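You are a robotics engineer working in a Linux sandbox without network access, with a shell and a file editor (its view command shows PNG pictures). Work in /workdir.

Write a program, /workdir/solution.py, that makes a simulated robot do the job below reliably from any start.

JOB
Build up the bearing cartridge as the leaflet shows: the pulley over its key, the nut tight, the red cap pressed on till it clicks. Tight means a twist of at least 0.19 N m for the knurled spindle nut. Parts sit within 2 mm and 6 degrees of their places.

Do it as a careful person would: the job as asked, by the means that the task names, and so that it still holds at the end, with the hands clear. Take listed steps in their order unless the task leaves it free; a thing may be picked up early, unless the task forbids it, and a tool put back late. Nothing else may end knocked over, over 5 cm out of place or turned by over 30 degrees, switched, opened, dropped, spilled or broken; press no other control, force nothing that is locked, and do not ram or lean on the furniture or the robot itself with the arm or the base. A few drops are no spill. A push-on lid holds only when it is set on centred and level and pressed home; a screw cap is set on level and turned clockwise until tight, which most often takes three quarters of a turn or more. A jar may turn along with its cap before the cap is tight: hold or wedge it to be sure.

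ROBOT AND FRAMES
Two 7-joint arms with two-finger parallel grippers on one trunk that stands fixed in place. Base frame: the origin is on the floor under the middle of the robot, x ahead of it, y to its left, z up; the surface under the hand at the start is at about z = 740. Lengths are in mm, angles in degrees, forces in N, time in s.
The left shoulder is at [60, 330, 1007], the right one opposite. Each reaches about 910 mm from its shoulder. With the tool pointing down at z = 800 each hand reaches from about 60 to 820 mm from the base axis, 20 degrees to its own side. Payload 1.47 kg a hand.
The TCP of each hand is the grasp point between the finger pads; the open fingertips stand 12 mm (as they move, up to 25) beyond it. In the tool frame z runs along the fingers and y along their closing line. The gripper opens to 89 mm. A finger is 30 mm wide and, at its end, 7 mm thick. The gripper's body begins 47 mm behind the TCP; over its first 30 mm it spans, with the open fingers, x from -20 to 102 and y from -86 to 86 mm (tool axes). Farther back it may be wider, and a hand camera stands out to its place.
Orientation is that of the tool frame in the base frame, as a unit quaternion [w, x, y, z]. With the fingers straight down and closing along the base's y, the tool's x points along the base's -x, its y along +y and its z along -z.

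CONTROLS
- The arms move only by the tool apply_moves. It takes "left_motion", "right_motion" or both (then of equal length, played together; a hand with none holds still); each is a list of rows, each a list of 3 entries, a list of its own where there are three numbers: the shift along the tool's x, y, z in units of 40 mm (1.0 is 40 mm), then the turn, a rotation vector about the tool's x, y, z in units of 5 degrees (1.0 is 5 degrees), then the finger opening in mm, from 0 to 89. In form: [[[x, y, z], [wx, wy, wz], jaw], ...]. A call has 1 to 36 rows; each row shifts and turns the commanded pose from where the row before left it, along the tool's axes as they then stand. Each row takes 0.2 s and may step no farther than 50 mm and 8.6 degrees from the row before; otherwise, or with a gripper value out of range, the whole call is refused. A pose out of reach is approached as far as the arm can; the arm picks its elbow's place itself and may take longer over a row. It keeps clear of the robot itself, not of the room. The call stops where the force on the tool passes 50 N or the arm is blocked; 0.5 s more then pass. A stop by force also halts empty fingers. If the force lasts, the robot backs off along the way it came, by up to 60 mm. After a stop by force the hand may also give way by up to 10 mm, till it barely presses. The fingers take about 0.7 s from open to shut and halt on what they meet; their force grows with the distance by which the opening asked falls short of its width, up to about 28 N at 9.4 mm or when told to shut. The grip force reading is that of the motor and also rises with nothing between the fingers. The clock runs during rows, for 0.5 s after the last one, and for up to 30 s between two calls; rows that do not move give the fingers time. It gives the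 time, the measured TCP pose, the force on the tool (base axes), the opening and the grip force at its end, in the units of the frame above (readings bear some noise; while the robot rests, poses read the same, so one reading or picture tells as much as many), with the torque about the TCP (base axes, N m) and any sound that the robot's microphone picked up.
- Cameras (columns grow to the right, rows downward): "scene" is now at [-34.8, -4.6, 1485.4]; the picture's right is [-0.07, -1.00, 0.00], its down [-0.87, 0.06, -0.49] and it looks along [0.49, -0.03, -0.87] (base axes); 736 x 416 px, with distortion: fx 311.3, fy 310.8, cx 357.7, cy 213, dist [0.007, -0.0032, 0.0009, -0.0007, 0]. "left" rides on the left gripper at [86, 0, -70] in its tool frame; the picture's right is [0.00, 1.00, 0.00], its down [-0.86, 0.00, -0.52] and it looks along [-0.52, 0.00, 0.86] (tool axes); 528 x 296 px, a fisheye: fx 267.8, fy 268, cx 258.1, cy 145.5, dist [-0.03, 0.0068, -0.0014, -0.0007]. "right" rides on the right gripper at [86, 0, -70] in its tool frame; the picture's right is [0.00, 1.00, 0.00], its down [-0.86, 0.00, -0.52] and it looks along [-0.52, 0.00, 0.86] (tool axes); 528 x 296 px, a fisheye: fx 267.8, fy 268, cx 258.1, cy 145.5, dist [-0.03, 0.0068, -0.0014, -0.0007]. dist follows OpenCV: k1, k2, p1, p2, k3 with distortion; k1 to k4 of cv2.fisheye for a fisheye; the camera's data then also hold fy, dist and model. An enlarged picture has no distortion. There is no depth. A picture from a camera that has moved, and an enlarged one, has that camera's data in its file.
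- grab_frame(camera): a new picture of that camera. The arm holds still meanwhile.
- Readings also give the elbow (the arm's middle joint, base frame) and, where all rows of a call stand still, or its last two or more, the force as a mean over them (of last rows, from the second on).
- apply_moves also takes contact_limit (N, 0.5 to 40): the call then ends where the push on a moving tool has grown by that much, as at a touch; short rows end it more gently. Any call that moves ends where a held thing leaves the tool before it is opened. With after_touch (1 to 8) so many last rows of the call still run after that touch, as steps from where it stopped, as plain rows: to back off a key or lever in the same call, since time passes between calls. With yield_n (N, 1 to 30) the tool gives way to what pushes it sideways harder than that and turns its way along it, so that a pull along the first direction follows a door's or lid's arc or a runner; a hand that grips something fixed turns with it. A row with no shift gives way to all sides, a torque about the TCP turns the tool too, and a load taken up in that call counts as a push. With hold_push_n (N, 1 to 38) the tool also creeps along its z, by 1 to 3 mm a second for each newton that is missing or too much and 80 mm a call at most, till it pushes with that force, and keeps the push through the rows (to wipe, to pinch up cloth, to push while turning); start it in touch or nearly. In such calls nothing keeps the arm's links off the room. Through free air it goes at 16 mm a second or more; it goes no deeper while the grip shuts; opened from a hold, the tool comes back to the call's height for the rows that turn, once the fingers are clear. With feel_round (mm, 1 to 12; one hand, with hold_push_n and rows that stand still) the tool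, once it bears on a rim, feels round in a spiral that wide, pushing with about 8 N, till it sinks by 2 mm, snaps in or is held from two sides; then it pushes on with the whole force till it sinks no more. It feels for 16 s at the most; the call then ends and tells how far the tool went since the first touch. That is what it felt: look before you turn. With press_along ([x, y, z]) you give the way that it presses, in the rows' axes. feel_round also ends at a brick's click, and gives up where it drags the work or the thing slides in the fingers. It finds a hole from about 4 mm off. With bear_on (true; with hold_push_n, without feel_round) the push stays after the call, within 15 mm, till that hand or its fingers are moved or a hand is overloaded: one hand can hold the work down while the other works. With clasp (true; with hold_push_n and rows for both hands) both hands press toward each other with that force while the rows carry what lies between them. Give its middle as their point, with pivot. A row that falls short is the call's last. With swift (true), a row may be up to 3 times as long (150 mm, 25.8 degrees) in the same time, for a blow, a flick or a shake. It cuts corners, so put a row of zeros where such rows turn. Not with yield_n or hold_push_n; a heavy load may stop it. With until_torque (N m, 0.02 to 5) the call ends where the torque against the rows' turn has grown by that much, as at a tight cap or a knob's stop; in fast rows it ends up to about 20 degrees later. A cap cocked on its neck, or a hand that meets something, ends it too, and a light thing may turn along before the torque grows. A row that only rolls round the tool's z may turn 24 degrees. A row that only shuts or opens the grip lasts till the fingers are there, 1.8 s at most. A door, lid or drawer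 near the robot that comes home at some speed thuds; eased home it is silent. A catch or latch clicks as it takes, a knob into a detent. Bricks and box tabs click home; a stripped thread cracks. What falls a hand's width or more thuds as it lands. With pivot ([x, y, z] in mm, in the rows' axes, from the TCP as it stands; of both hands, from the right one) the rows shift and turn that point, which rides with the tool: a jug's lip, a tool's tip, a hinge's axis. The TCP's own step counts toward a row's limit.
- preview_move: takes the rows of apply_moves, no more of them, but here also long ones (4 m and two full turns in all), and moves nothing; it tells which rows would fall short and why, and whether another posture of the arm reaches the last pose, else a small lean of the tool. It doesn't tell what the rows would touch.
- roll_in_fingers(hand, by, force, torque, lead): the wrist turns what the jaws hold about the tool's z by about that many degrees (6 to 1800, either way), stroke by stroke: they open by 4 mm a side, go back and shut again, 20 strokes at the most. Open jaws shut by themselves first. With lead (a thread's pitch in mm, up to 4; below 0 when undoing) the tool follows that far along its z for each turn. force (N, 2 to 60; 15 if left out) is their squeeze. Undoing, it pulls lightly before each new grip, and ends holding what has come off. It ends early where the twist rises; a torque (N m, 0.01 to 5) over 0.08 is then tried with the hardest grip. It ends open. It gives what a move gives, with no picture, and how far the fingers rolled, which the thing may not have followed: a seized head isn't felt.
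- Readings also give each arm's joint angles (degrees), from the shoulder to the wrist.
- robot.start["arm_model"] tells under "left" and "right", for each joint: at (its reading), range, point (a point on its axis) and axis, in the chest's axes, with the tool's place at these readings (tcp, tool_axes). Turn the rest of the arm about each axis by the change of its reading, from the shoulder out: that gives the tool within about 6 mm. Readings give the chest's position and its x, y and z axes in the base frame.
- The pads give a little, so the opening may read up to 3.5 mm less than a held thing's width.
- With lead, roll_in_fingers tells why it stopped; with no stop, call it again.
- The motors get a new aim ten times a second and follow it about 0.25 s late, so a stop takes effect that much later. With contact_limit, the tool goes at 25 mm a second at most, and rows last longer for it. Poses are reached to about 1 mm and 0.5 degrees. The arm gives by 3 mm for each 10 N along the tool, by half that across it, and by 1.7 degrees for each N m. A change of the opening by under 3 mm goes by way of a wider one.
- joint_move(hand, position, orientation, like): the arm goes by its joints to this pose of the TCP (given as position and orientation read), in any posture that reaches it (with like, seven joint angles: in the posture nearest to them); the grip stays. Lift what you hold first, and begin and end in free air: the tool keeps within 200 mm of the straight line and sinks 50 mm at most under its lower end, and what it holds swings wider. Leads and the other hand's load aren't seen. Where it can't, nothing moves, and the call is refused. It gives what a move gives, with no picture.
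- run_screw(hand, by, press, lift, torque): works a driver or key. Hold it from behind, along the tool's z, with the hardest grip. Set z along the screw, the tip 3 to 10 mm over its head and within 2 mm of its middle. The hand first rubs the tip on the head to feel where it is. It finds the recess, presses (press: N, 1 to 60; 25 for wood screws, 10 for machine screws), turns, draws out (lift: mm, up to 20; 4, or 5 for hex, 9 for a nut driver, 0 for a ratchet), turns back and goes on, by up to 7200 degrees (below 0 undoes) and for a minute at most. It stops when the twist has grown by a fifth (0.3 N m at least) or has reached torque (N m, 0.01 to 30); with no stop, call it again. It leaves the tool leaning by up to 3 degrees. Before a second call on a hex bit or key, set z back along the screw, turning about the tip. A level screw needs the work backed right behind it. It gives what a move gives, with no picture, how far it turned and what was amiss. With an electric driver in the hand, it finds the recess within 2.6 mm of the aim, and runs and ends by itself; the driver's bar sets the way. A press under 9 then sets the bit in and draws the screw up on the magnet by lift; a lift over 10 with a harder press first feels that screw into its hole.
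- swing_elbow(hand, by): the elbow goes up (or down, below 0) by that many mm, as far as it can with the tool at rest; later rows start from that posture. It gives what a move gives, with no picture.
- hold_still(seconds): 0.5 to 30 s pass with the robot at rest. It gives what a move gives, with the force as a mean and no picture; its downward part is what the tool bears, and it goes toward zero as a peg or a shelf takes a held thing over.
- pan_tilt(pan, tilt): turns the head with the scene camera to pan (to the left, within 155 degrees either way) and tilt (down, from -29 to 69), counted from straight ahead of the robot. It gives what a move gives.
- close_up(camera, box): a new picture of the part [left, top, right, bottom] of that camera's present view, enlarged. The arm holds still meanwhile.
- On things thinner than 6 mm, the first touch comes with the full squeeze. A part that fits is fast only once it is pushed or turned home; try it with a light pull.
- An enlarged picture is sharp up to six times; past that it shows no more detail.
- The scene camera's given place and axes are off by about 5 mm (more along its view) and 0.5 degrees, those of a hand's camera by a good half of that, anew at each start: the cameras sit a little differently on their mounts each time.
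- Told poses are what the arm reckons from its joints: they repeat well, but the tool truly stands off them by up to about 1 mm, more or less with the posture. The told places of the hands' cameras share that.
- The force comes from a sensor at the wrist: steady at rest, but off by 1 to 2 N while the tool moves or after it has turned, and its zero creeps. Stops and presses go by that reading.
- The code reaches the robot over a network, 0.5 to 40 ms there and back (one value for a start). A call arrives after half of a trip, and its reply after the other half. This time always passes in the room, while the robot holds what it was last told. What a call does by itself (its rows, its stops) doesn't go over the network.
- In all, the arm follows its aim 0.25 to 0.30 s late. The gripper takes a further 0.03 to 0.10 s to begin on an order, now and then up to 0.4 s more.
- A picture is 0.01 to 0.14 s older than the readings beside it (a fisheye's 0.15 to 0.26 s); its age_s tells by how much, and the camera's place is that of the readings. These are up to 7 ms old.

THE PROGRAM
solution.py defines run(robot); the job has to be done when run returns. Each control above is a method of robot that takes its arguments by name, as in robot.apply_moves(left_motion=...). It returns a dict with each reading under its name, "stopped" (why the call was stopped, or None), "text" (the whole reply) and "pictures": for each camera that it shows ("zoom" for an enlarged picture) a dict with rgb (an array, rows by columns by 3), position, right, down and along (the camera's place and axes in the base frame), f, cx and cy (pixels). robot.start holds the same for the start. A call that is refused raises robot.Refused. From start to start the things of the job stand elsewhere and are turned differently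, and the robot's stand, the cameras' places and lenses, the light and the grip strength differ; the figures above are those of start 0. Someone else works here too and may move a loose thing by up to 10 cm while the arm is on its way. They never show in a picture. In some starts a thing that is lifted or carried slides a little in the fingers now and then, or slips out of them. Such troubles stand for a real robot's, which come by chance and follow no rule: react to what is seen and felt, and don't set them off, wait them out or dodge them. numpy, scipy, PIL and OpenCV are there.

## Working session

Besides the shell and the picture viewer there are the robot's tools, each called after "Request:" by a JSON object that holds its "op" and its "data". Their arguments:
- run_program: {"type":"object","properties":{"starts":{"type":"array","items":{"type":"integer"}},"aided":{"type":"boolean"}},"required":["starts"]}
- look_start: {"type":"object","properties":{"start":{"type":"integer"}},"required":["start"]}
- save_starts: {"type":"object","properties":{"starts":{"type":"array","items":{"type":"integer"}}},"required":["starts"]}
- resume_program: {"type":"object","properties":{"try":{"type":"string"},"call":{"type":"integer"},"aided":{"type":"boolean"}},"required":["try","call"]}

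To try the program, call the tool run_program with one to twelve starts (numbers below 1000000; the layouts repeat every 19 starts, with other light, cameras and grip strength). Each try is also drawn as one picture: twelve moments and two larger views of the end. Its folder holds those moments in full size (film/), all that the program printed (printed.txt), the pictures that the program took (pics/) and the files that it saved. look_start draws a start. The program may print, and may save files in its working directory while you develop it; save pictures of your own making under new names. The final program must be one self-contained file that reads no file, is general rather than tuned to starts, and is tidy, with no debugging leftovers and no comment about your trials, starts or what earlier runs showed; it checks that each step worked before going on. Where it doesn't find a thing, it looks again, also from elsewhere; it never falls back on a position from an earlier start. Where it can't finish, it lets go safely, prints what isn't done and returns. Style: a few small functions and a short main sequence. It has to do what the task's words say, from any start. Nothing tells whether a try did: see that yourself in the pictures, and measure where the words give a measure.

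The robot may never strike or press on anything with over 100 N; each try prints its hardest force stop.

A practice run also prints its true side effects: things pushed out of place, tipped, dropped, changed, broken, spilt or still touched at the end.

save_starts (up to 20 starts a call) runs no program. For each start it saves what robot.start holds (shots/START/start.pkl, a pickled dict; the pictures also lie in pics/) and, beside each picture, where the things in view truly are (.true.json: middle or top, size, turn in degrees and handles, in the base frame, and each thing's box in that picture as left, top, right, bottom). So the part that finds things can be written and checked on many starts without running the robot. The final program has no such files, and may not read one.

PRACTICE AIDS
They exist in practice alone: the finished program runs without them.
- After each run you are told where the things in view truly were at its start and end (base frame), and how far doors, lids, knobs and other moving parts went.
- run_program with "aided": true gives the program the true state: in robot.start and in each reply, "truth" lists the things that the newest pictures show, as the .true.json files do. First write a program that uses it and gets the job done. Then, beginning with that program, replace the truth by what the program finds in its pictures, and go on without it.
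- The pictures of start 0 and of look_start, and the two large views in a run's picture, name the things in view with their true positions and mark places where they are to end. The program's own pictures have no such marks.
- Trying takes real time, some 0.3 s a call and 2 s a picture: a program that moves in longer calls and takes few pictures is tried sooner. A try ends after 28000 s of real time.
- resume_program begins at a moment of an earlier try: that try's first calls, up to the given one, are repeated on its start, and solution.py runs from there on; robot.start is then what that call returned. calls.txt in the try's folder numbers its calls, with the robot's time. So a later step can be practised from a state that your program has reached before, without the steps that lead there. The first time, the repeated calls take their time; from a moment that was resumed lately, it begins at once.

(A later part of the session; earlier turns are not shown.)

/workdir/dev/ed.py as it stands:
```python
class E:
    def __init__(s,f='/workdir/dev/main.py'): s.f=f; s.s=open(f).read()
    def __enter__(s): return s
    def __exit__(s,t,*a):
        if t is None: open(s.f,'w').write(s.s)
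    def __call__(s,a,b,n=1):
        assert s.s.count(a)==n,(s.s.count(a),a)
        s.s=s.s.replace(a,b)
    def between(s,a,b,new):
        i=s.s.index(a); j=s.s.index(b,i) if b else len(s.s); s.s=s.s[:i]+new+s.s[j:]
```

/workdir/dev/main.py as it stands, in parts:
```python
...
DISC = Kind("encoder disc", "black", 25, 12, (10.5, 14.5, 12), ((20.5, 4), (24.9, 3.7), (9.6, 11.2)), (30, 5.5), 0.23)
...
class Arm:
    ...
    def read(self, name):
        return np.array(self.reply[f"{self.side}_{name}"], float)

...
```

```bash
cd /workdir/dev && sed -n 760,1130p main.py
```

```text
def plan_grip(cell, kind, place, goal, tilt, end_tilt=None, allowed=lambda arm, yaw, end_yaw: True):
    """The roomiest of the allowed grips that take a part from its place to the goal."""
    end_tilt = tilt if end_tilt is None else end_tilt
    here, there = (cell.obstacles(place, np.linalg.norm((spot - cell.foot)[:2]) > 20) for spot in (place, goal))
    grips = [NO_GRIP]
    for arm, sense in product(cell.arms, (1, -1) if SIDEWAYS in (tilt, end_tilt) else (1,)):
        ends = rate_yaws(arm, kind, goal, end_tilt, sense, there)
        grips += [Grip(min(room, end_room) + (room + end_room) / 20, arm, yaw, tilt, end_yaw, end_tilt)
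                  for room, yaw in rate_yaws(arm, kind, place, tilt, sense, here)
                  for end_room, end_yaw in ends if allowed(arm, yaw, end_yaw)]
    return max(grips, key=lambda grip: grip.room)


def plan_detour(cell, kind, place, goal, ways):
    """The best of some ways to move a part to a free spot, from where it can go on to the goal."""
    options = [(-np.inf, NO_GRIP, None)]
    for spot in cell.free_spots(kind, place):
        onward = plan_grip(cell, kind, spot, goal, tilt_for(goal)).room
        if onward > ENOUGH_ROOM:
            for way in ways:
                grip = plan_grip(cell, kind, place, spot, *way)
                options.append((min(grip.room, onward - 4, 14) - grip.tilt / 40, grip, spot))
        if max(option[0] for option in options) > 12 or len(options) > 60:
            break
    return max(options, key=lambda option: option[0])[1:]


def tilt_for(goal):
    return SIDEWAYS if goal[2] < BENCH + DEEPEST_UPRIGHT else UPRIGHT


# ---------------------------------------------------------------- handling

def approach(grip, kind, place):
    """Brings the open hand from its rest to a place high over a part."""
    if grip.room < -10:
        raise Trouble(f"there is no room to grip the {kind.name}")
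    arm = grip.arm
    arm.point, arm.opening = hold_point(kind, grip.tilt), kind.grip[0] + 14
    arm.reach_out(place, grip.yaw, grip.tilt)
    return arm


def inspect(cell, arm, kind, place):
    """Lowers the open hand to just over a part; gives its exact place and a picture of it."""
    for height, reach in ((90, 12), (kind.height - kind.grip[1] + 12, 5)):
        arm.go(place + height * UP)
        arm.rest()
        pic = arm.look(place + circle(kind.radius + reach + 2, kind.height))
        place, _, fit = locate(pic, kind, place, (reach, reach, 0))
        if fit < 0.27:
            cell.doubts.append((kind, place))
            raise Trouble(f"the {kind.name} is not where it was seen")
    return place, pic


def check_held(arm, kind):
    if abs(arm.read("width") - kind.grip[0]) > 3:
        raise Trouble(f"the {kind.name} is not well in the fingers")


def grasp(arm, kind, place):
    arm.settle(place + (kind.height - kind.grip[1] + 10) * UP)
    touched = not arm.move(place, speed=20, contact_limit=5)
    if arm.place[2] > place[2] + 6:
        arm.fail(place, f"met something on its way down to the {kind.name}")
    arm.settle(place + UP if touched else place)
    arm.point = arm.rotation.inv().apply(place - arm.read("position")) * [1, 0, 1]
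    arm.set_fingers(kind.grip[0] - 12)
    arm.origin = (place, arm.yaw, arm.tilt)
    check_held(arm, kind)


def let_go(arm):
    arm.set_fingers(arm.read("width") + 12)


def set_down(arm, spot, yaw, tilt):
    if np.linalg.norm((arm.place - spot)[:2]) > 3 or arm.place[2] > BENCH + 30:
        arm.travel(spot, yaw, tilt)
        arm.go(over(spot, 30))
    arm.move(over(spot, -6), speed=12, contact_limit=4)
    let_go(arm)


def stand_up(cell, kind, place, axis, goal):
    """Grips a fallen part across its axis, and sets it upright with a quarter turn of the hand.

    Where there is no room for that, the part is only laid down in a better place, held by its ends if need be.
    """
    def along_axis(arm, yaw, end_yaw):
        return abs(wrapped(2 * (yaw - axis))) <= 6 and abs(end_yaw - arm.bearing(place)) > 60

    def across_axis(arm, yaw, end_yaw):
        return abs(wrapped(2 * (yaw - axis - 90))) <= 24 and abs(end_yaw - arm.bearing(place)) < 30

    by_flanks = kind._replace(height=2 * kind.radius, grip=(kind.grip[0], max(kind.radius - 12, 1)))
    by_ends = by_flanks._replace(grip=(kind.height, max(2 * kind.radius - 24, 1)))
    plans = []
    for lying, ways in ((by_flanks, [(BACKWARD, SIDEWAYS, along_axis), (SIDEWAYS, BACKWARD, along_axis)]),
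                        (by_flanks, [(tilt, tilt, along_axis) for tilt in (UPRIGHT, LEANING, REACHING)]),
                        (by_ends, [(tilt, tilt, across_axis) for tilt in (UPRIGHT, LEANING, REACHING)])):
        if all(grip.room < 2 for grip, _, _ in plans):
            plans.append((*plan_detour(cell, lying, place, goal, ways), lying))
    grip, spot, lying = max(plans, key=lambda plan: plan[0].room)
    arm = approach(grip, lying, place)
    arm.go(place + 70 * UP)
    arm.rest()
    pic = arm.look(place + circle(kind.radius + 40, kind.radius))
    place = locate_fallen(pic, kind, place, 10, [axis])[0]
    grasp(arm, lying, place)
    arm.come_to_middle(arm.swing)
    if grip.end_tilt != grip.tilt:
        arm.point += attitude(0, grip.tilt).inv().apply(kind.radius * UP)
        arm.point -= attitude(0, grip.end_tilt).inv().apply(kind.height / 2 * UP)
    arm.reach_out(spot, grip.end_yaw, grip.end_tilt)
    set_down(arm, spot, grip.end_yaw, grip.end_tilt)


def hand_over(giver, taker, kind):
    """Passes a part between level hands, fingertips to fingertips, so that its other end is held."""
    meeting = over([500, -60], 290)
    yaws = {arm: -90 * np.sign(arm.shoulder[1]) for arm in (giver, taker)}
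    ahead = heading(yaws[giver])
    try:
        for arm, yaw in yaws.items():
            arm.travel(meeting - 200 * heading(yaw), yaw, UPRIGHT, 290)
            arm.go(meeting - 30 * heading(yaw), yaw, LEVEL)
        place = giver.place - kind.height * ahead + taker.foot - giver.foot
        taker.settle(place + 20 * ahead)
        taker.move(place, speed=10, contact_limit=4)
        taker.set_fingers(kind.grip[0] - 12)
        check_held(taker, kind)
        let_go(giver)
    finally:
        for arm, yaw in yaws.items():
            arm.go(arm.place - 40 * heading(yaw))
            arm.go(meeting - 200 * heading(yaw), yaw, UPRIGHT)


def turn_over(cell, kind, place):
    """Sets a part that stands upside down the right way up, on a free spot."""
    upturned = UPTURNED[kind]
    giver = approach(plan_grip(cell, upturned, place, place, UPRIGHT), upturned, place)
    taker, = set(cell.arms) - {giver}
    spots = cell.free_spots(kind, over([420, taker.shoulder[1] / 2], 0))[:8]
    grip, spot = max(((plan_grip(cell, kind, spot, spot, UPRIGHT, allowed=lambda arm, *_: arm is taker), spot)
                      for spot in spots + [place]), key=lambda option: option[0].room)
    taker.point = hold_point(kind._replace(grip=(kind.grip[0], kind.height - upturned.grip[1] + 1)), UPRIGHT)
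    taker.opening, taker.origin = kind.grip[0] + 14, (spot, grip.yaw, UPRIGHT)
    grasp(giver, upturned, inspect(cell, giver, upturned, place)[0])
    giver.come_to_middle(giver.swing)
    hand_over(giver, taker, kind)
    giver.park()
    set_down(taker, *taker.origin)


def pick_up(cell, kind, places, goal):
    """Grips the handiest part of this kind, after moving it out of a tight spot if need be."""
    tilt = tilt_for(goal)
    grip, place = max(((plan_grip(cell, kind, place, goal, tilt), place) for place in places), key=lambda o: o[0].room)
    if grip.room < ENOUGH_ROOM:
        first, spot = plan_detour(cell, kind, place, goal, [(UPRIGHT,), (LEANING,), (SIDEWAYS,)])
        if first.room > grip.room + 3:
            arm = approach(first, kind, place)
            grasp(arm, kind, inspect(cell, arm, kind, place)[0])
            set_down(arm, spot, first.end_yaw, first.end_tilt)
            arm.park()
            place[:] = spot
            grip = plan_grip(cell, kind, place, goal, tilt)
    arm = approach(grip, kind, place)
    exact, pic = inspect(cell, arm, kind, place)
    if upside_down(pic, kind, exact):
        arm.park()
        turn_over(cell, kind, place)
        raise Trouble(f"the {kind.name} lay upside down")
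    if kind is PULLEY:
        turn = cell.key - keyway_direction(pic, exact)
        grip = plan_grip(cell, kind, place, goal, tilt,
                         allowed=lambda other, yaw, end_yaw: other is arm and abs(wrapped(yaw + turn - end_yaw)) <= 3)
        arm.travel(exact, grip.yaw, tilt)
        exact, _ = inspect(cell, arm, kind, exact)
    grasp(arm, kind, exact)
    return grip


def line_up(cell, grip, kind):
    """Measures the held part beside the spindle's tip, then holds it just over the tip."""
    arm, yaw = grip.arm, grip.end_yaw
    arm.travel(arm.foot - (kind.radius + 0.6 * kind.height + 25) * heading(yaw), yaw, grip.tilt)
    arm.rest()
    check_held(arm, kind)
    pic = arm.look(arm.place + circle(kind.radius + 9, kind.height))
    unmoved = locate(pic, kind, arm.place, (0.7, 0.7, 0))
    slid = locate(pic, kind, arm.place - 2 * UP, (6, 6, 6), hinge=arm.rotation.apply([0, 1, 0]))
    place, lean, fit = slid if slid[2] > unmoved[2] + 0.06 else unmoved
    if fit < 0.25 or abs(lean) > 9:
        raise Trouble(f"the {kind.name} has slid in the fingers")
    arm.point = arm.rotation.inv().apply(place - arm.read("position"))
    if kind is PULLEY:
        yaw += wrapped(cell.key - keyway_direction(pic, place))
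    axis = cell.find_axis(arm)
    arm.go(over(axis), yaw, arm.tilt - lean * (1 if abs(lean) > 3 else 0.5))
    arm.settle(over(axis, TIP.height + 4))
    return axis


def lower(arm, goal, force, speed):
    """Lowers the held part toward the goal till it meets something, giving way to side forces."""
    at_rest = arm.read("wrist_force")
    for _ in range(12):
        give = (arm.read("wrist_force") - at_rest) * 0.3
        height = max(arm.place[2] - 20, goal[2])
        if not arm.move(over(goal + give, height - BENCH), speed=speed, contact_limit=force) or height == goal[2]:
            return


def slide_on(arm, kind, goal, slack=4):
    """Lowers the held part to within slack of the goal, easing it aside or round wherever it catches."""
    aim, yaw = goal, arm.yaw
    turns = cycle([2, -2, 4, -4, 6, -6])
    for attempt in range(1, 13):
        for force, speed in ((8, 15), (14, 5)):
            lower(arm, aim - 1.5 * UP, force, speed)
            check_held(arm, kind)
            if arm.place[2] < goal[2] + slack:
                return
        if kind is PULLEY and arm.place[2] < goal[2] + 20:
            arm.go(arm.place + 2 * UP, yaw + next(turns))
        else:
            aim = goal + 0.65 * np.sqrt(attempt) * heading(137.5 * attempt)
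            arm.go(over(aim, arm.place[2] - BENCH + 2.5))
    raise Trouble(f"the {kind.name} catches on the spindle")


def screw_on(arm, kind, goal):
    """Sets the nut on the thread and turns it down till it is tight."""
    slide_on(arm, kind, goal, slack=13)
    arm.opening = kind.grip[0] + 20
    for _ in range(4):
        wrist = arm.read("joint angles")[6]
        arm.call("roll_in_fingers", hand=arm.side, by=1800, lead=1.5, torque=0.3)
        arm.yaw += (arm.read("joint angles")[6] - wrist) * np.sign(arm.shoulder[1])
        if "twist" in (arm.reply["stopped"] or ""):
            return
    raise Trouble(f"the {kind.name} does not get tight")


def press_on(arm, kind, goal):
    """Sets the cap on the tip and presses it till it clicks."""
    slide_on(arm, kind, goal, slack=5)
    arm.move(over(arm.place, goal[2] - BENCH - 14), speed=5, contact_limit=35)


def mount(cell, kind, seat, stuck):
    """One go at a step; tells whether the part was felt to reach its seat (the nut tight, the cap clicked).

    stuck is the part's place if it is on the spindle already.
    """
    goal = cell.foot + seat * UP
    cell.survey([loose for loose, _ in STEPS[len(cell.mounted) + (stuck is not None):]])
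    if stuck is not None:
        grip = pick_up(cell, kind, [stuck], goal)
        grip.arm.go(grip.arm.place, grip.end_yaw)
        axis = over(grip.arm.place, 0)
    elif places := [place for other, place in cell.parts if other is kind]:
        grip = pick_up(cell, kind, places, goal)
        axis = line_up(cell, grip, kind)
    else:
        place, axis = cell.find_fallen(kind)
        if axis is None:
            turn_over(cell, kind, place)
        else:
            stand_up(cell, kind, place, axis, goal)
        return False
    {NUT: screw_on, CAP: press_on}.get(kind, slide_on)(grip.arm, kind, axis + seat * UP)
    let_go(grip.arm)
    return kind is not CAP or any(arm.heard_snap for arm in cell.arms)


def free_hands(cell):
    """Empties and raises the hands. A part still held stays on the spindle, or goes back where it was."""
    for arm in cell.arms:
        if arm.parked:
            continue
        arm.rest()
        if arm.read("width") > arm.opening + 3:
            if np.linalg.norm((arm.place - arm.foot)[:2]) < 10 and arm.place[2] < BENCH + TIP.height - 5:
                let_go(arm)
            else:
                set_down(arm, *arm.origin)
        arm.rise()
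        arm.point = np.zeros(3)


def check(cell, kind, seat):
    free_hands(cell)
    return cell.find_on_spindle(kind, seat)


def persist(action, *arguments):
    """Tries an action up to three times."""
    for _ in range(2):
        try:
            return action(*arguments)
        except Trouble as trouble:
            print(f"Trying again: {trouble}.")
    return action(*arguments)


def do_step(cell, kind, seat):
    """Works at a step till its part is felt or seen to be on its seat, and is not seen above it."""
    place = None
    for _ in range(12):
        try:
            felt = mount(cell, kind, seat, place)
        except Trouble as trouble:
            print(f"With the {kind.name}: {trouble}.")
            felt = False
        place = persist(check, cell, kind, seat)
        seen = place is not None and place[2] < cell.foot[2] + seat + 9
        if (felt and (seen or place is None)) or (seen and kind not in (NUT, CAP)):
            cell.mounted.append((kind, seat))
            return
    raise Trouble(f"the {kind.name} would not go on")


def run(robot):
    cell = Cell(robot)
    try:
        persist(cell.find_spindle)
        for kind, seat in STEPS:
            do_step(cell, kind, seat)
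        print("The cartridge is built.")
    except Trouble as trouble:
        print(f"Not done, as {trouble}:", ", ".join(kind.name for kind, _ in STEPS[len(cell.mounted):]))
        with suppress(Trouble):
            free_hands(cell)
            cell.park()
```

```bash
cd /workdir/dev && cp main.py main_before_final.py && python3 - <<'EOF'
from ed import E
with E() as rep:
    rep("        if fit < 0.27:\n            cell.doubts", "        if fit < (DISC.least_fit if kind is DISC else 0.27):\n            cell.doubts")
EOF
cat r1.py; cat mk.py; ls /workdir; ls /workdir/*/ | head -100; python3 mk.py 025_start29 606 r1.py
```

```text
def RESUME(cell):
    build(cell, len(cell.mounted) + 1)
"""mk.py [run folder, resume script]: builds ../solution.py with the debug tail"""
import sys, base64, pickle, numpy as np
s=open('/workdir/dev/main.py').read()+open('/workdir/dev/dbg.py').read()
if len(sys.argv)>2:   # mk.py RUN CALL script.py
    st=pickle.load(open(f'/workdir/runs/{sys.argv[1]}/states.pkl','rb'))[int(sys.argv[2])]
    import t35, cv2, zlib
    f=next(t35.surveys(sys.argv[4] if len(sys.argv)>4 else sys.argv[1]))[-1]
    s+=f"\nFIRST={base64.b64encode(zlib.compress(pickle.dumps((cv2.imencode('.jpg',(f.top*50+128).clip(0,255).astype(np.uint8),[1,85])[1],f.mask,[tuple(map(float,c)) for c in f.columns]))))!r}"
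    s+=f'\nSTATE={base64.b64encode(st)!r}\n'+open(sys.argv[3]).read()
elif len(sys.argv)>1: s+=open(sys.argv[1]).read()
open('/workdir/solution.py','w').write(s)

import dis,builtins,types
g={}; exec(compile(s.replace("open('log.txt', 'w')","None"),'s','exec'),g)
def walk(c):
    for i in dis.get_instructions(c):
        if i.opname=='LOAD_GLOBAL' and i.argval not in g and not hasattr(builtins,i.argval) and i.argval not in('STATE','RESUME','FIRST'): print('UNDEFINED',i.argval,c.co_name)
    for k in c.co_consts:
        if isinstance(k,types.CodeType): walk(k)
walk(compile(s,'s','exec'))
dev
mont.py
p.sh
pics
runs
shots
show.sh
solution.py
start0
/workdir/dev/:
base.py
dbg.py
e1.py
e2.py
e3.py
e4.py
e5.py
e6.py
ed.py
fk.py
flip.py
flip2.py
kin.py
ld.py
main.py
main_012.py
main_015.py
main_025.py
main_027.py
main_before_final.py
mk.py
r1.py
su.py
t1.py
t10.py
t11.py
t12.py
t13.py
t14.py
t15.py
t16.py
t17.py
t18.py
t19.py
t2.py
t20.py
t21.py
t22.py
t23.py
t24.py
t25.py
t26.py
t27.py
t28.py
t29.py
t3.py
t30.py
t31.py
t32.py
t33.py
t34.py
t35.py
t36.py
t37.py
t38.py
t39.py
t4.py
t40.py
t41.py
t5.py
t6.py
t7.py
t8.py
t9.py
topple.py
vis.py

/workdir/pics/:

/workdir/runs/:
002_start1
003_start1
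004_start1
005_start1
006_start1
007_start12
007_start2
007_start6
008_start10
009_start3
010_start16
011_start16
011_start8
012_start0
012_start1
012_start13
012_start15
012_start2
012_start5
012_start6
012_start8
013_start0
013_start15
013_start17
013_start2
013_start6
013_start8
014_start2
014_start8
```

Request:
{"op": "resume_program", "data": {"try": "025_start29", "call": 606}}

```text
start 29: the program ran to its end; ended at 1153 s after 100 calls; force stops 0; side effects: none; picture: runs/028_start29/film.png
truly, at the start (base frame, mm): bearing cover middle [468.0, 140.0, 745.0], turned 139.0 degrees; ball bearing middle [493.0, 46.0, 746.0], turned 43.0 degrees; ball bearing middle [485.0, -179.0, 746.0], turned -146.0 degrees; narrow spacer middle [357.0, -18.0, 755.0], turned -52.0 degrees; wide spacer middle [615.0, 240.0, 755.0], turned 178.0 degrees; ball bearing middle [374.0, -356.0, 746.0], turned -19.0 degrees; spindle housing middle [556.0, -449.0, 773.0], turned 99.0 degrees; brass distance ring middle [274.0, 172.0, 747.0], turned 158.0 degrees; bearing cover middle [327.0, -214.0, 745.0], turned 85.0 degrees; toothed pulley middle [391.0, 266.0, 749.0], turned 114.0 degrees; encoder disc middle [616.0, -174.0, 746.0], turned 5.0 degrees; thrust washer middle [578.0, 12.0, 744.0], turned 65.0 degrees; knurled spindle nut middle [491.0, -357.0, 749.0], turned 97.0 degrees; end cap middle [592.0, 314.0, 750.0], turned -108.0 degrees; upright spindle middle [491.0, -80.0, 828.0], turned -90.0 degrees; blue plug gauge middle [413.0, -567.0, 778.0], turned -84.0 degrees
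truly, at the end (base frame, mm): bearing cover middle [491.0, -80.0, 761.0], turned 156.0 degrees; ball bearing middle [491.0, -79.0, 772.0], turned 14.0 degrees; ball bearing middle [491.0, -80.0, 784.0], turned -136.0 degrees; narrow spacer middle [491.0, -80.0, 805.0], turned -16.0 degrees; wide spacer middle [490.0, -80.0, 805.0], turned 131.0 degrees; ball bearing middle [491.0, -80.0, 826.0], turned -9.0 degrees; spindle housing middle [491.0, -79.0, 799.0], turned 136.0 degrees; brass distance ring middle [491.0, -80.0, 839.0], turned 139.0 degrees; bearing cover middle [491.0, -79.0, 838.0], turned 104.0 degrees; toothed pulley middle [491.0, -80.0, 855.0], turned -91.0 degrees; encoder disc middle [491.0, -80.0, 870.0], turned 172.0 degrees; thrust washer middle [491.0, -80.0, 880.0], turned 62.0 degrees; knurled spindle nut middle [491.0, -80.0, 893.0], turned 105.0 degrees; end cap middle [592.0, 314.0, 750.0], turned -108.0 degrees
With the spindle nut: the spindle nut lay upside down.
```

View /workdir/runs/028_start29/film.png

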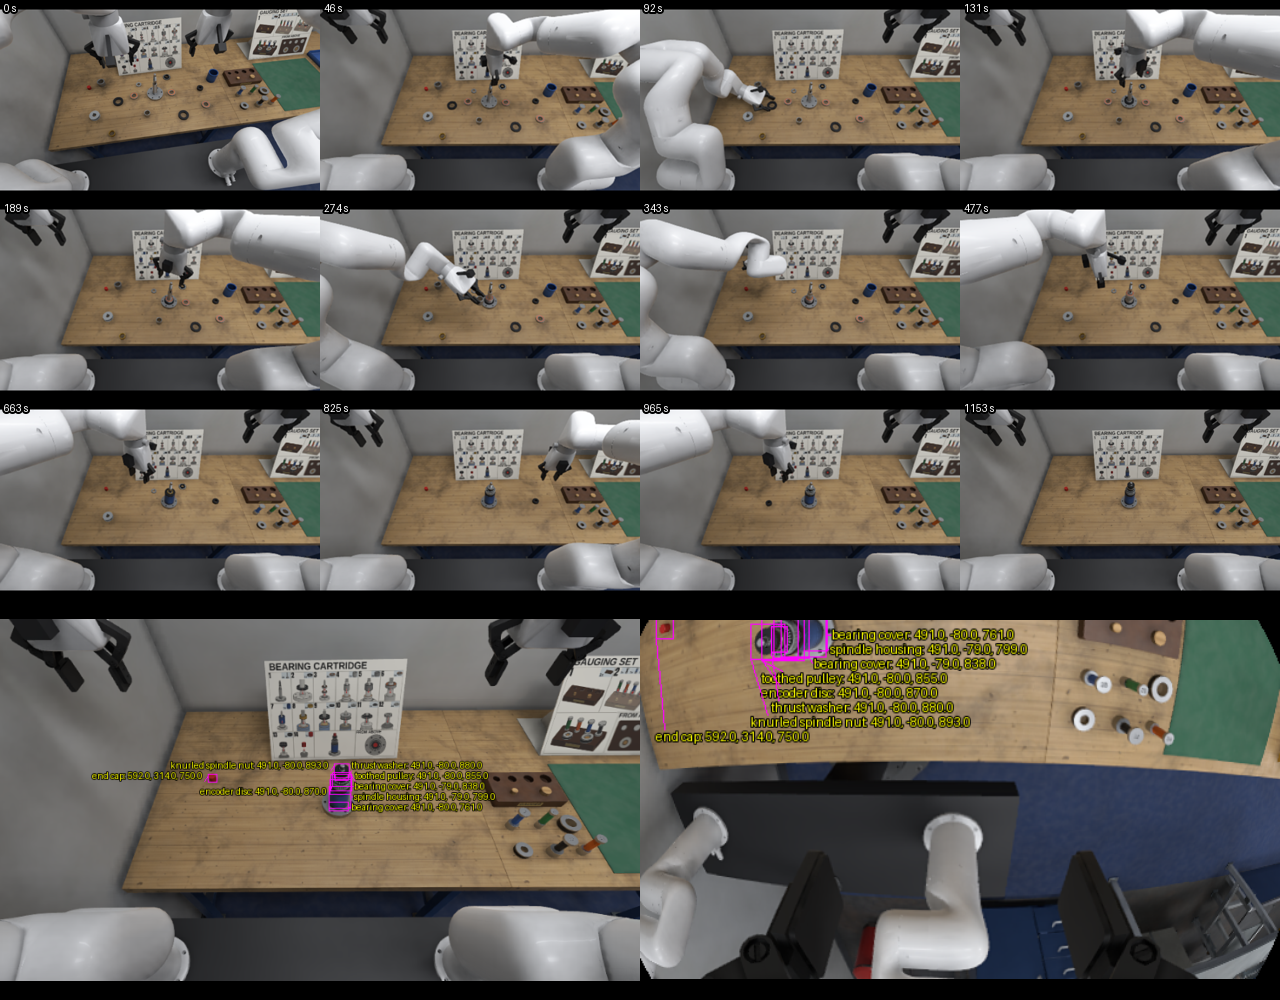

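```bash
cd /workdir; ls runs/028_start29; cut -c1-220 runs/028_start29/log.txt | head -120
```

```text
calls.txt
film
film.png
log.txt
pics
printed.txt
solution.py
states.pkl
  #1 hold_still seconds=0.5 t=848
== mount ( spindle nut 144 None) () real 1185
== survey 2 after call 1 
   finds spindle_nut:0.55@535,-254 end_cap:0.84@588,315
== approach ((23.68 right 9.09 0 30.18 0) spindle nut [ 535. -254.  740.]) () real 1191
  #6 apply_move right_m=11 t=854 p[ 421.3  -67.3 1048.1] F[ 0.1 -0.1 -0.3] w52.1 g0.1 q[ 13  -7  21 111   3  76  -2]
  #7 apply_move right_m=8 t=856 p[ 535.6 -254.4  960.9] F[ 0.   0.  -0.1] w52.1 g0.0
   > approach ((23.68 right 9.09 0 30.18 0) spindle nut [ 535. -254.  740.]) -> right
  #8 apply_move right_m=4 t=857 p[ 534.3 -253.9  857.9] F[-0.1  0.  -0.2] w51.5 g0.1
  #9 apply_move right_m=1 t=858 p[ 534.2 -253.9  858.3] F[ 0.1  0.  -0.1] w52.1 g0.0
   > locate (pic spindle nut [ 535. -254.  740.] (12 12 0)) -> ([ 535.4 -255.1  740. ] 0.00 0.44)
  #11 apply_move right_m=3 t=859 p[ 535.8 -255.2  793.3] F[ 0.3 -0.2 -0.1] w52.1 g0.2
  #12 apply_move right_m=1 t=860 p[ 535.8 -255.1  793.6] F[ 0.1 -0.1  0. ] w52.1 g0.1
   > locate (pic spindle nut [ 535.4 -255.1  740. ] (5 5 0)) -> ([ 535.5 -255.1  740. ] 0.00 0.45)
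   > locate (pic spindle nut [ 535.5 -255.1  740. ] (4 4 0)) -> ([ 535.4 -255.2  740. ] 0.00 0.47)
   > locate (pic spindle nut [ 535.5 -255.1  740. ] (4 4 0)) -> ([ 535.5 -255.1  740. ] 0.00 0.45)
  #14 apply_move right_m=6 t=862 p[ 535.3 -254.6  959.7] F[ 0.1  0.1 -0.2] w52.1 g0.1
  #15 apply_move right_m=8 t=864 p[ 419.1  -65.7 1048.1] F[ 0.4 -0.1  0. ] w51.5 g0.1
  #16 joint_move  t=866 p[ 400.7 -328.7 1219.9] F[ 0.2 -0.2 -0.2] w52.1 g0.1 q[ -2 -19   2  93   0 106   0]
== turn_over ( spindle nut [ 535. -254.  740.]) () real 1208
== approach ((23.86 right 9.09 0 9.09 0) spindle nut [ 535. -254.  740.]) () real 1209
  #17 apply_move right_m=11 t=870 p[ 419.7  -67.  1051.7] F[ 0.3 -0.1 -0.4] w52.1 g0.1 q[ 14  -7  21 110   3  76  -2]
  #18 apply_move right_m=8 t=872 p[ 535.6 -255.6  963.1] F[0.2 0.  0. ] w52.1 g0.0
   > approach ((23.86 right 9.09 0 9.09 0) spindle nut [ 535. -254.  740.]) -> right
  #19 apply_move right_m=4 t=885 p[ 535.1 -253.4  861.2] F[ 0.4 -0.1 -0.2] w51.5 g0.1
  #20 apply_move right_m=1 t=885 p[ 534.6 -253.3  861.5] F[ 0.2 -0.3 -0.1] w52.1 g0.0
   > locate (pic spindle nut [ 535. -254.  740.] (12 12 0)) -> ([ 535.2 -254.9  740. ] 0.00 0.47)
  #22 apply_move right_m=3 t=887 p[ 535.6 -255.8  792.8] F[ 0.2 -0.3  0. ] w52.1 g0.0
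  #23 apply_move right_m=1 t=887 p[ 535.6 -255.9  792.9] F[ 0.1 -0.3  0. ] w52.1 g0.1
   > locate (pic spindle nut [ 535.2 -254.9  740. ] (5 5 0)) -> ([ 535.5 -255.   740. ] 0.00 0.47)
== grasp (right spindle nut [ 535.5 -255.   740. ]) () real 1236
  #25 apply_move right_m=1 t=888 p[ 535.7 -254.4  790.7] F[ 0.  -0.2 -0.3] w51.5 g0.1
  #26 apply_move right_m=5 contact=5 t=890 p[ 535.4 -254.6  771.3] F[0.3 0.2 0.2] w51.5 g0.0
  #27 apply_move right_m=1 t=890 p[ 535.3 -256.1  771. ] F[0.1 0.2 0.1] w52.1 g0.1
  #28 apply_move right_m=1 t=891 p[ 535.4 -254.7  771.2] F[ 0.4  0.1 -0.2] w52.1 g0.1
  #29 apply_move right_m=1 t=892 p[ 535.3 -254.4  771.2] F[-0.3  0.3  0. ] w37.5 g23.1
  #30 apply_move right_m=7 t=894 p[ 535.2 -254.   964. ] F[-0.1  0.1 -0.6] w37.5 g22.9
  #31 apply_move right_m=8 t=896 p[ 420.4  -65.9 1050.8] F[ 0.2  0.2 -1.1] w37.5 g22.5
== hand_over (right left spindle nut) () real 1245
  #32 apply_move right_m=11 t=899 p[ 498.9 -260.6 1060.9] F[-0.3  0.3 -1.2] w37.5 g22.8 q[  7  -7   2 109   0  78 -81]
  #33 apply_move right_m=19 t=904 p[ 499.2 -120.8 1030.5] F[ 0.5  1.3 -1.3] w37.5 g22.7 q[   4   10  -10  127   87   95 -138]
  #34 apply_move left_mo=19 t=909 p[ 500.4  140.9 1065.3] F[0.3 0.4 0. ] w52.1 g0.0 q[ 18   0   5 101   0  79 -67]
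  #35 apply_move left_mo=19 t=914 p[ 500.     4.4 1030.8] F[ 0.5  0.5 -0.2] w52.1 g0.0 q[  14   11   -2  126   98   83 -137]
  #36 apply_move left_mo=2 t=915 p[ 497.9  -50.9 1030.3] F[ 0.5  0.8 -0.2] w52.1 g0.0
  #37 apply_move left_mo=1 t=915 p[ 497.7  -50.9 1030.7] F[ 0.3  0.2 -0.1] w52.1 g0.1
  #38 apply_move left_mo=1 t=916 p[ 499.2  -51.  1030.8] F[ 0.4  0.2 -0.2] w52.1 g0.0
  #39 apply_move left_mo=1 t=917 p[ 498.2  -49.5 1030.6] F[0.6 0.4 0. ] w52.1 g0.1
  #40 apply_move left_mo=11 contact=4 t=920 p[ 498.4  -70.9 1030. ] F[-0.3  0.2  0. ] w52.1 g0.0 q[  19   14    3  122  106   75 -138]
  #41 apply_move left_mo=1 t=921 p[ 498.7  -70.7 1030. ] F[0.6 0.1 0.2] w37.5 g22.8
  #42 apply_move right_m=1 t=922 p[ 499.7 -120.9 1030.5] F[ 0.5  1.2 -0.3] w49.3 g0.1
  #43 apply_move right_m=2 t=923 p[ 499.7 -160.9 1030.1] F[ 0.4  1.4 -0.5] w49.3 g0.0
  #44 apply_move right_m=19 t=927 p[ 499.9 -260.1 1062.3] F[ 0.   0.2 -0.3] w49.3 g0.0 q[  7  -7   2 108   0  78 -81]
  #45 apply_move left_mo=2 t=928 p[ 498.   -31.3 1030.8] F[-0.3 -0.4  0. ] w37.5 g23.2
  #46 apply_move left_mo=19 t=932 p[ 499.6  139.8 1065.4] F[-0.2 -0.2 -0.9] w37.5 g22.8 q[ 18   0   6 101   0  79 -67]
  #47 apply_move right_m=8 t=934 p[ 419.9  -65.7 1050.7] F[ 0.   0.4 -0.4] w49.3 g0.0
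  #48 joint_move  t=937 p[ 399.4 -330.2 1220.7] F[ 0.  -0.1  0. ] w48.7 g0.1 q[  0 -19   0  94   0 105   0]
== set_down (left [480.3 160.2 739.8] -21.99 0) () real 1297
  #49 apply_move left_mo=14 t=940 p[479.7 161.  966.9] F[-0.7  0.1 -0.9] w37.5 g23.1 q[ 16  -3   6 120   0  63   0]
  #50 apply_move left_mo=6 t=942 p[481.2 159.3 804.8] F[-0.5 -0.2 -0.6] w37.5 g22.8
  #51 apply_move left_mo=15 contact=4 t=945 p[479.7 159.1 774.7] F[ 0.3 -0.1 -0.1] w37.5 g22.7 q[ 16  16   6 132  -4  31   3] STOP  touch
  #52 apply_move left_mo=1 t=946 p[479.8 159.1 774.7] F[0.1 0.2 0. ] w49.3 g0.1
!! mount TROUBLE the spindle nut lay upside down
  #53 apply_move left_mo=1 t=947 p[479.7 159.1 774.7] F[ 0.   0.1 -0.1] w49.3 g0.2
  #54 apply_move left_mo=7 t=949 p[478.4 160.4 967.2] F[-0.1 -0.1 -0.4] w49.3 g0.0
  #55 apply_move left_mo=5 t=950 p[ 420.2   65.6 1019.6] F[-0.2  0.3 -0.3] w49.3 g0.0
  #56 joint_move  t=952 p[ 399.8  330.  1220.1] F[-0.1  0.2 -0.3] w48.7 g0.0 q[  0 -19   0  94   0 105   0]
  #57 apply_move right_m=13 t=955 p[489.9 -79.8 964.6] F[ 0.  -0.3 -0.1] w49.3 g0.0 q[ 14   6  17 110  -2  64   1]
  #58 apply_move right_m=1 t=956 p[489.9 -79.9 964.6] F[ 0.  -0.2  0.1] w88.8 g0.0
  #60 apply_move right_m=4 t=958 p[ 419.3  -66.3 1019.8] F[ 0.   0.2 -0.2] w88.8 g0.1
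  #61 joint_move  t=960 p[ 400.7 -329.4 1219.6] F[ 0.1 -0.1  0.1] w88.8 g0.1 q[  0 -19   0  94   0 105   0]
   > locate (pic spindle [490.6 -80.2 739.7] (8 8 0)) -> ([490.4 -80.1 739.7] 0.00 0.51)
   > key_direction ((pic) [490.4 -80.1 739.7] arr arr) -> 180.00
   presence spindle nut 0.21 of 0.35
   > find_on_spindle ( spindle nut 144) -> None
== mount ( spindle nut 144 None) () real 1322
== survey 2 after call 61 
   finds spindle_nut:0.72@476,160 end_cap:0.84@588,315
== approach ((22.69 left -22.23 0 -43.60 0) spindle nut [476. 160. 740.]) () real 1328
  #66 apply_move left_mo=11 t=966 p[ 419.4   65.7 1047.9] F[ 0.2  0.3 -0.5] w52.1 g0.1 q[ 16  -7  19 110   2  76  -2]
  #67 apply_move left_mo=5 t=967 p[476.2 160.5 959.5] F[-0.1 -0.1 -0.1] w52.1 g0.1
   > approach ((22.69 left -22.23 0 -43.60 0) spindle nut [476. 160. 740.]) -> left
  #68 apply_move left_mo=4 t=968 p[476.6 159.8 858. ] F[-0.1  0.  -0.2] w52.1 g0.0
  #69 apply_move left_mo=1 t=969 p[476.7 159.8 858.4] F[ 0.   0.  -0.1] w52.1 g0.1
   > locate (pic spindle nut [476. 160. 740.] (12 12 0)) -> ([478.6 159.6 740. ] 0.00 0.48)
  #71 apply_move left_mo=3 t=970 p[479.  159.3 793.3] F[ 0.1 -0.1  0.2] w52.1 g0.1
  #72 apply_move left_mo=1 t=971 p[478.3 158.8 793.3] F[-0.3 -0.2 -0.2] w52.1 g0.0
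   > locate (pic spindle nut [478.6 159.6 740. ] (5 5 0)) -> ([478.9 159.5 740. ] 0.00 0.49)
   > locate (pic spindle nut [478.9 159.5 740. ] (4 4 0)) -> ([478.9 159.5 740. ] 0.00 0.29)
   > locate (pic spindle nut [478.9 159.5 740. ] (4 4 0)) -> ([478.9 159.5 740. ] 0.00 0.49)
== grasp (left spindle nut [478.9 159.5 740. ]) () real 1340
  #74 apply_move left_mo=1 t=972 p[479.7 160.  791. ] F[ 0.  -0.1 -0.3] w52.1 g0.1
  #75 apply_move left_mo=1 t=973 p[478.4 159.4 791.1] F[-0.2 -0.2 -0.3] w52.1 g0.0
  #76 apply_move left_mo=6 contact=5 t=974 p[479.  159.6 767.9] F[ 0.1 -0.1 -0.1] w52.1 g0.0
  #77 apply_move left_mo=1 t=975 p[479.  159.6 768.1] F[0.1 0.  0. ] w52.1 g0.1
  #78 apply_move left_mo=1 t=976 p[479.  159.5 768.2] F[ 0.2 -0.3  0.2] w37.5 g22.8
== line_up ( (22.69 left -22.23 0 -43.60 0) spindle nut) () real 1343
  #79 apply_move left_mo=7 t=978 p[478.3 160.3 960.2] F[ 0.1 -0.1 -1. ] w37.5 g22.8
  #80 apply_move left_mo=7 t=980 p[450.4 -42.3 959.5] F[-0.4 -0.2 -1.3] w37.5 g23.0
  #81 apply_move left_mo=1 t=981 p[450.5 -41.8 959.8] F[-0.1 -0.1 -0.9] w37.5 g23.2
   > locate (pic spindle nut [450.6 -41.8 931.7] (0.70 0.70 0)) -> ([450.6 -42.3 931.7] 0.00 0.46)
   > locate (pic spindle nut [450.6 -41.8 929.7] (6 6 6)) -> ([450.7 -42.4 931.6] 0.71 0.48)
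   > locate (pic spindle tip [490.  -79.4 739.9] (4 4 0)) -> ([490.1 -79.2 739.9] 0.00 0.56)
  #84 apply_move left_mo=2 t=982 p[491.  -79.3 960.4] F[ 0.2 -0.4 -0.5] w37.5 g23.0
  #85 apply_move left_mo=1 t=982 p[489.6 -78.6 948. ] F[ 0.2 -0.1 -0.7] w37.5 g22.7
   > line_up ( (22.69 left -22.23 0 -43.60 0) spindle nut) -> [490.1 -79.2 739.9]
== screw_on (left spindle nut [490.1 -79.2 883.9]) () real 1355
== slide_on (left spindle nut [490.1 -79.2 883.9]) (13) real 1355
  #86 apply_move left_mo=7 contact=8 t=984 p[489.9 -78.7 926.9] F[ 0.8 -0.6 -0.9] w37.5 g23.0
  #87 apply_move left_mo=6 contact=8 t=986 p[490.5 -79.1 922.3] F[0.3 0.2 0. ] w37.5 g22.8 STOP  touch
  #88 roll_in_fi by=1800 lead=1.5 torque=0.3 t=1050 p[491.3 -80.3 918.5] F[ 0.1  0.4 -0.1] w56.8 g0.0 q[   8   34   47   89  -27   68 -164] | fingers rolled: 1080.0 | strokes: 7
  #89 roll_in_fi by=1800 lead=1.5 torque=0.3 t=1112 p[491.1 -80.1 915.6] F[0.1 0.2 0.2] w56.8 g0.1 q[   9   34   46   90  -26   67 -165] | fingers rolled: 900.0 | strokes: 6
  #90 roll_in_fi by=1800 lead=1.5 torque=0.3 t=1138 p[490.7 -79.6 915.5] F[0.3 0.4 0.2] w56.8 g0.1 q[  15   31   37   90  -20   65 -119] STOP the twist at the wrist rose to the torque asked for | fingers rolled: 147.0 | 
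  #91 apply_move left_mo=1 t=1139 p[490.7 -79.6 915.5] F[0.2 0.4 0.1] w68.9 g0.0
   > mount ( spindle nut 144 None) -> True
  #92 apply_move left_mo=1 t=1140 p[490.7 -79.6 915.5] F[0.1 0.5 0. ] w68.9 g0.1
  #93 apply_move left_mo=2 t=1141 p[489.7 -79.9 960. ] F[ 0.1  0.4 -0.4] w68.9 g0.0
  #94 apply_move left_mo=6 t=1143 p[ 420.6   65.7 1020.9] F[0.3 0.3 0.2] w68.9 g0.1
  #95 joint_move  t=1146 p[ 399.8  330.4 1220.1] F[ 0.1  0.3 -0.3] w68.9 g0.1 q[ -1 -19   0  94   0 105   0]
  #96 apply_move right_m=13 t=1150 p[490.3 -80.5 965.8] F[ 0.   0.3 -0.1] w88.8 g0.1 q[ 14   6  17 111  -2  64   1]
  #97 apply_move right_m=1 t=1151 p[490.2 -80.4 965.8] F[0.  0.2 0.2] w88.8 g0.1
```

```bash
cd /workdir && cp dev/main.py solution.py && awk 'length>120{print FILENAME": "FNR}' solution.py; python3 -c "import ast;ast.parse(open('solution.py').read())"; grep -n -i -E "truth|open\(|pickle|debug|trial|start [0-9]" solution.py; python3 -m pyflakes solution.py 2>&1 | head; free -m; df -h /workdir | tail -1
```

```text
python3.13: No module named pyflakes
               total        used        free      shared  buff/cache   available
Mem:            3984         372        3639          13         192        3612
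Swap:              0           0           0
/dev/vda        252G  5.2G   76G   7% /
```

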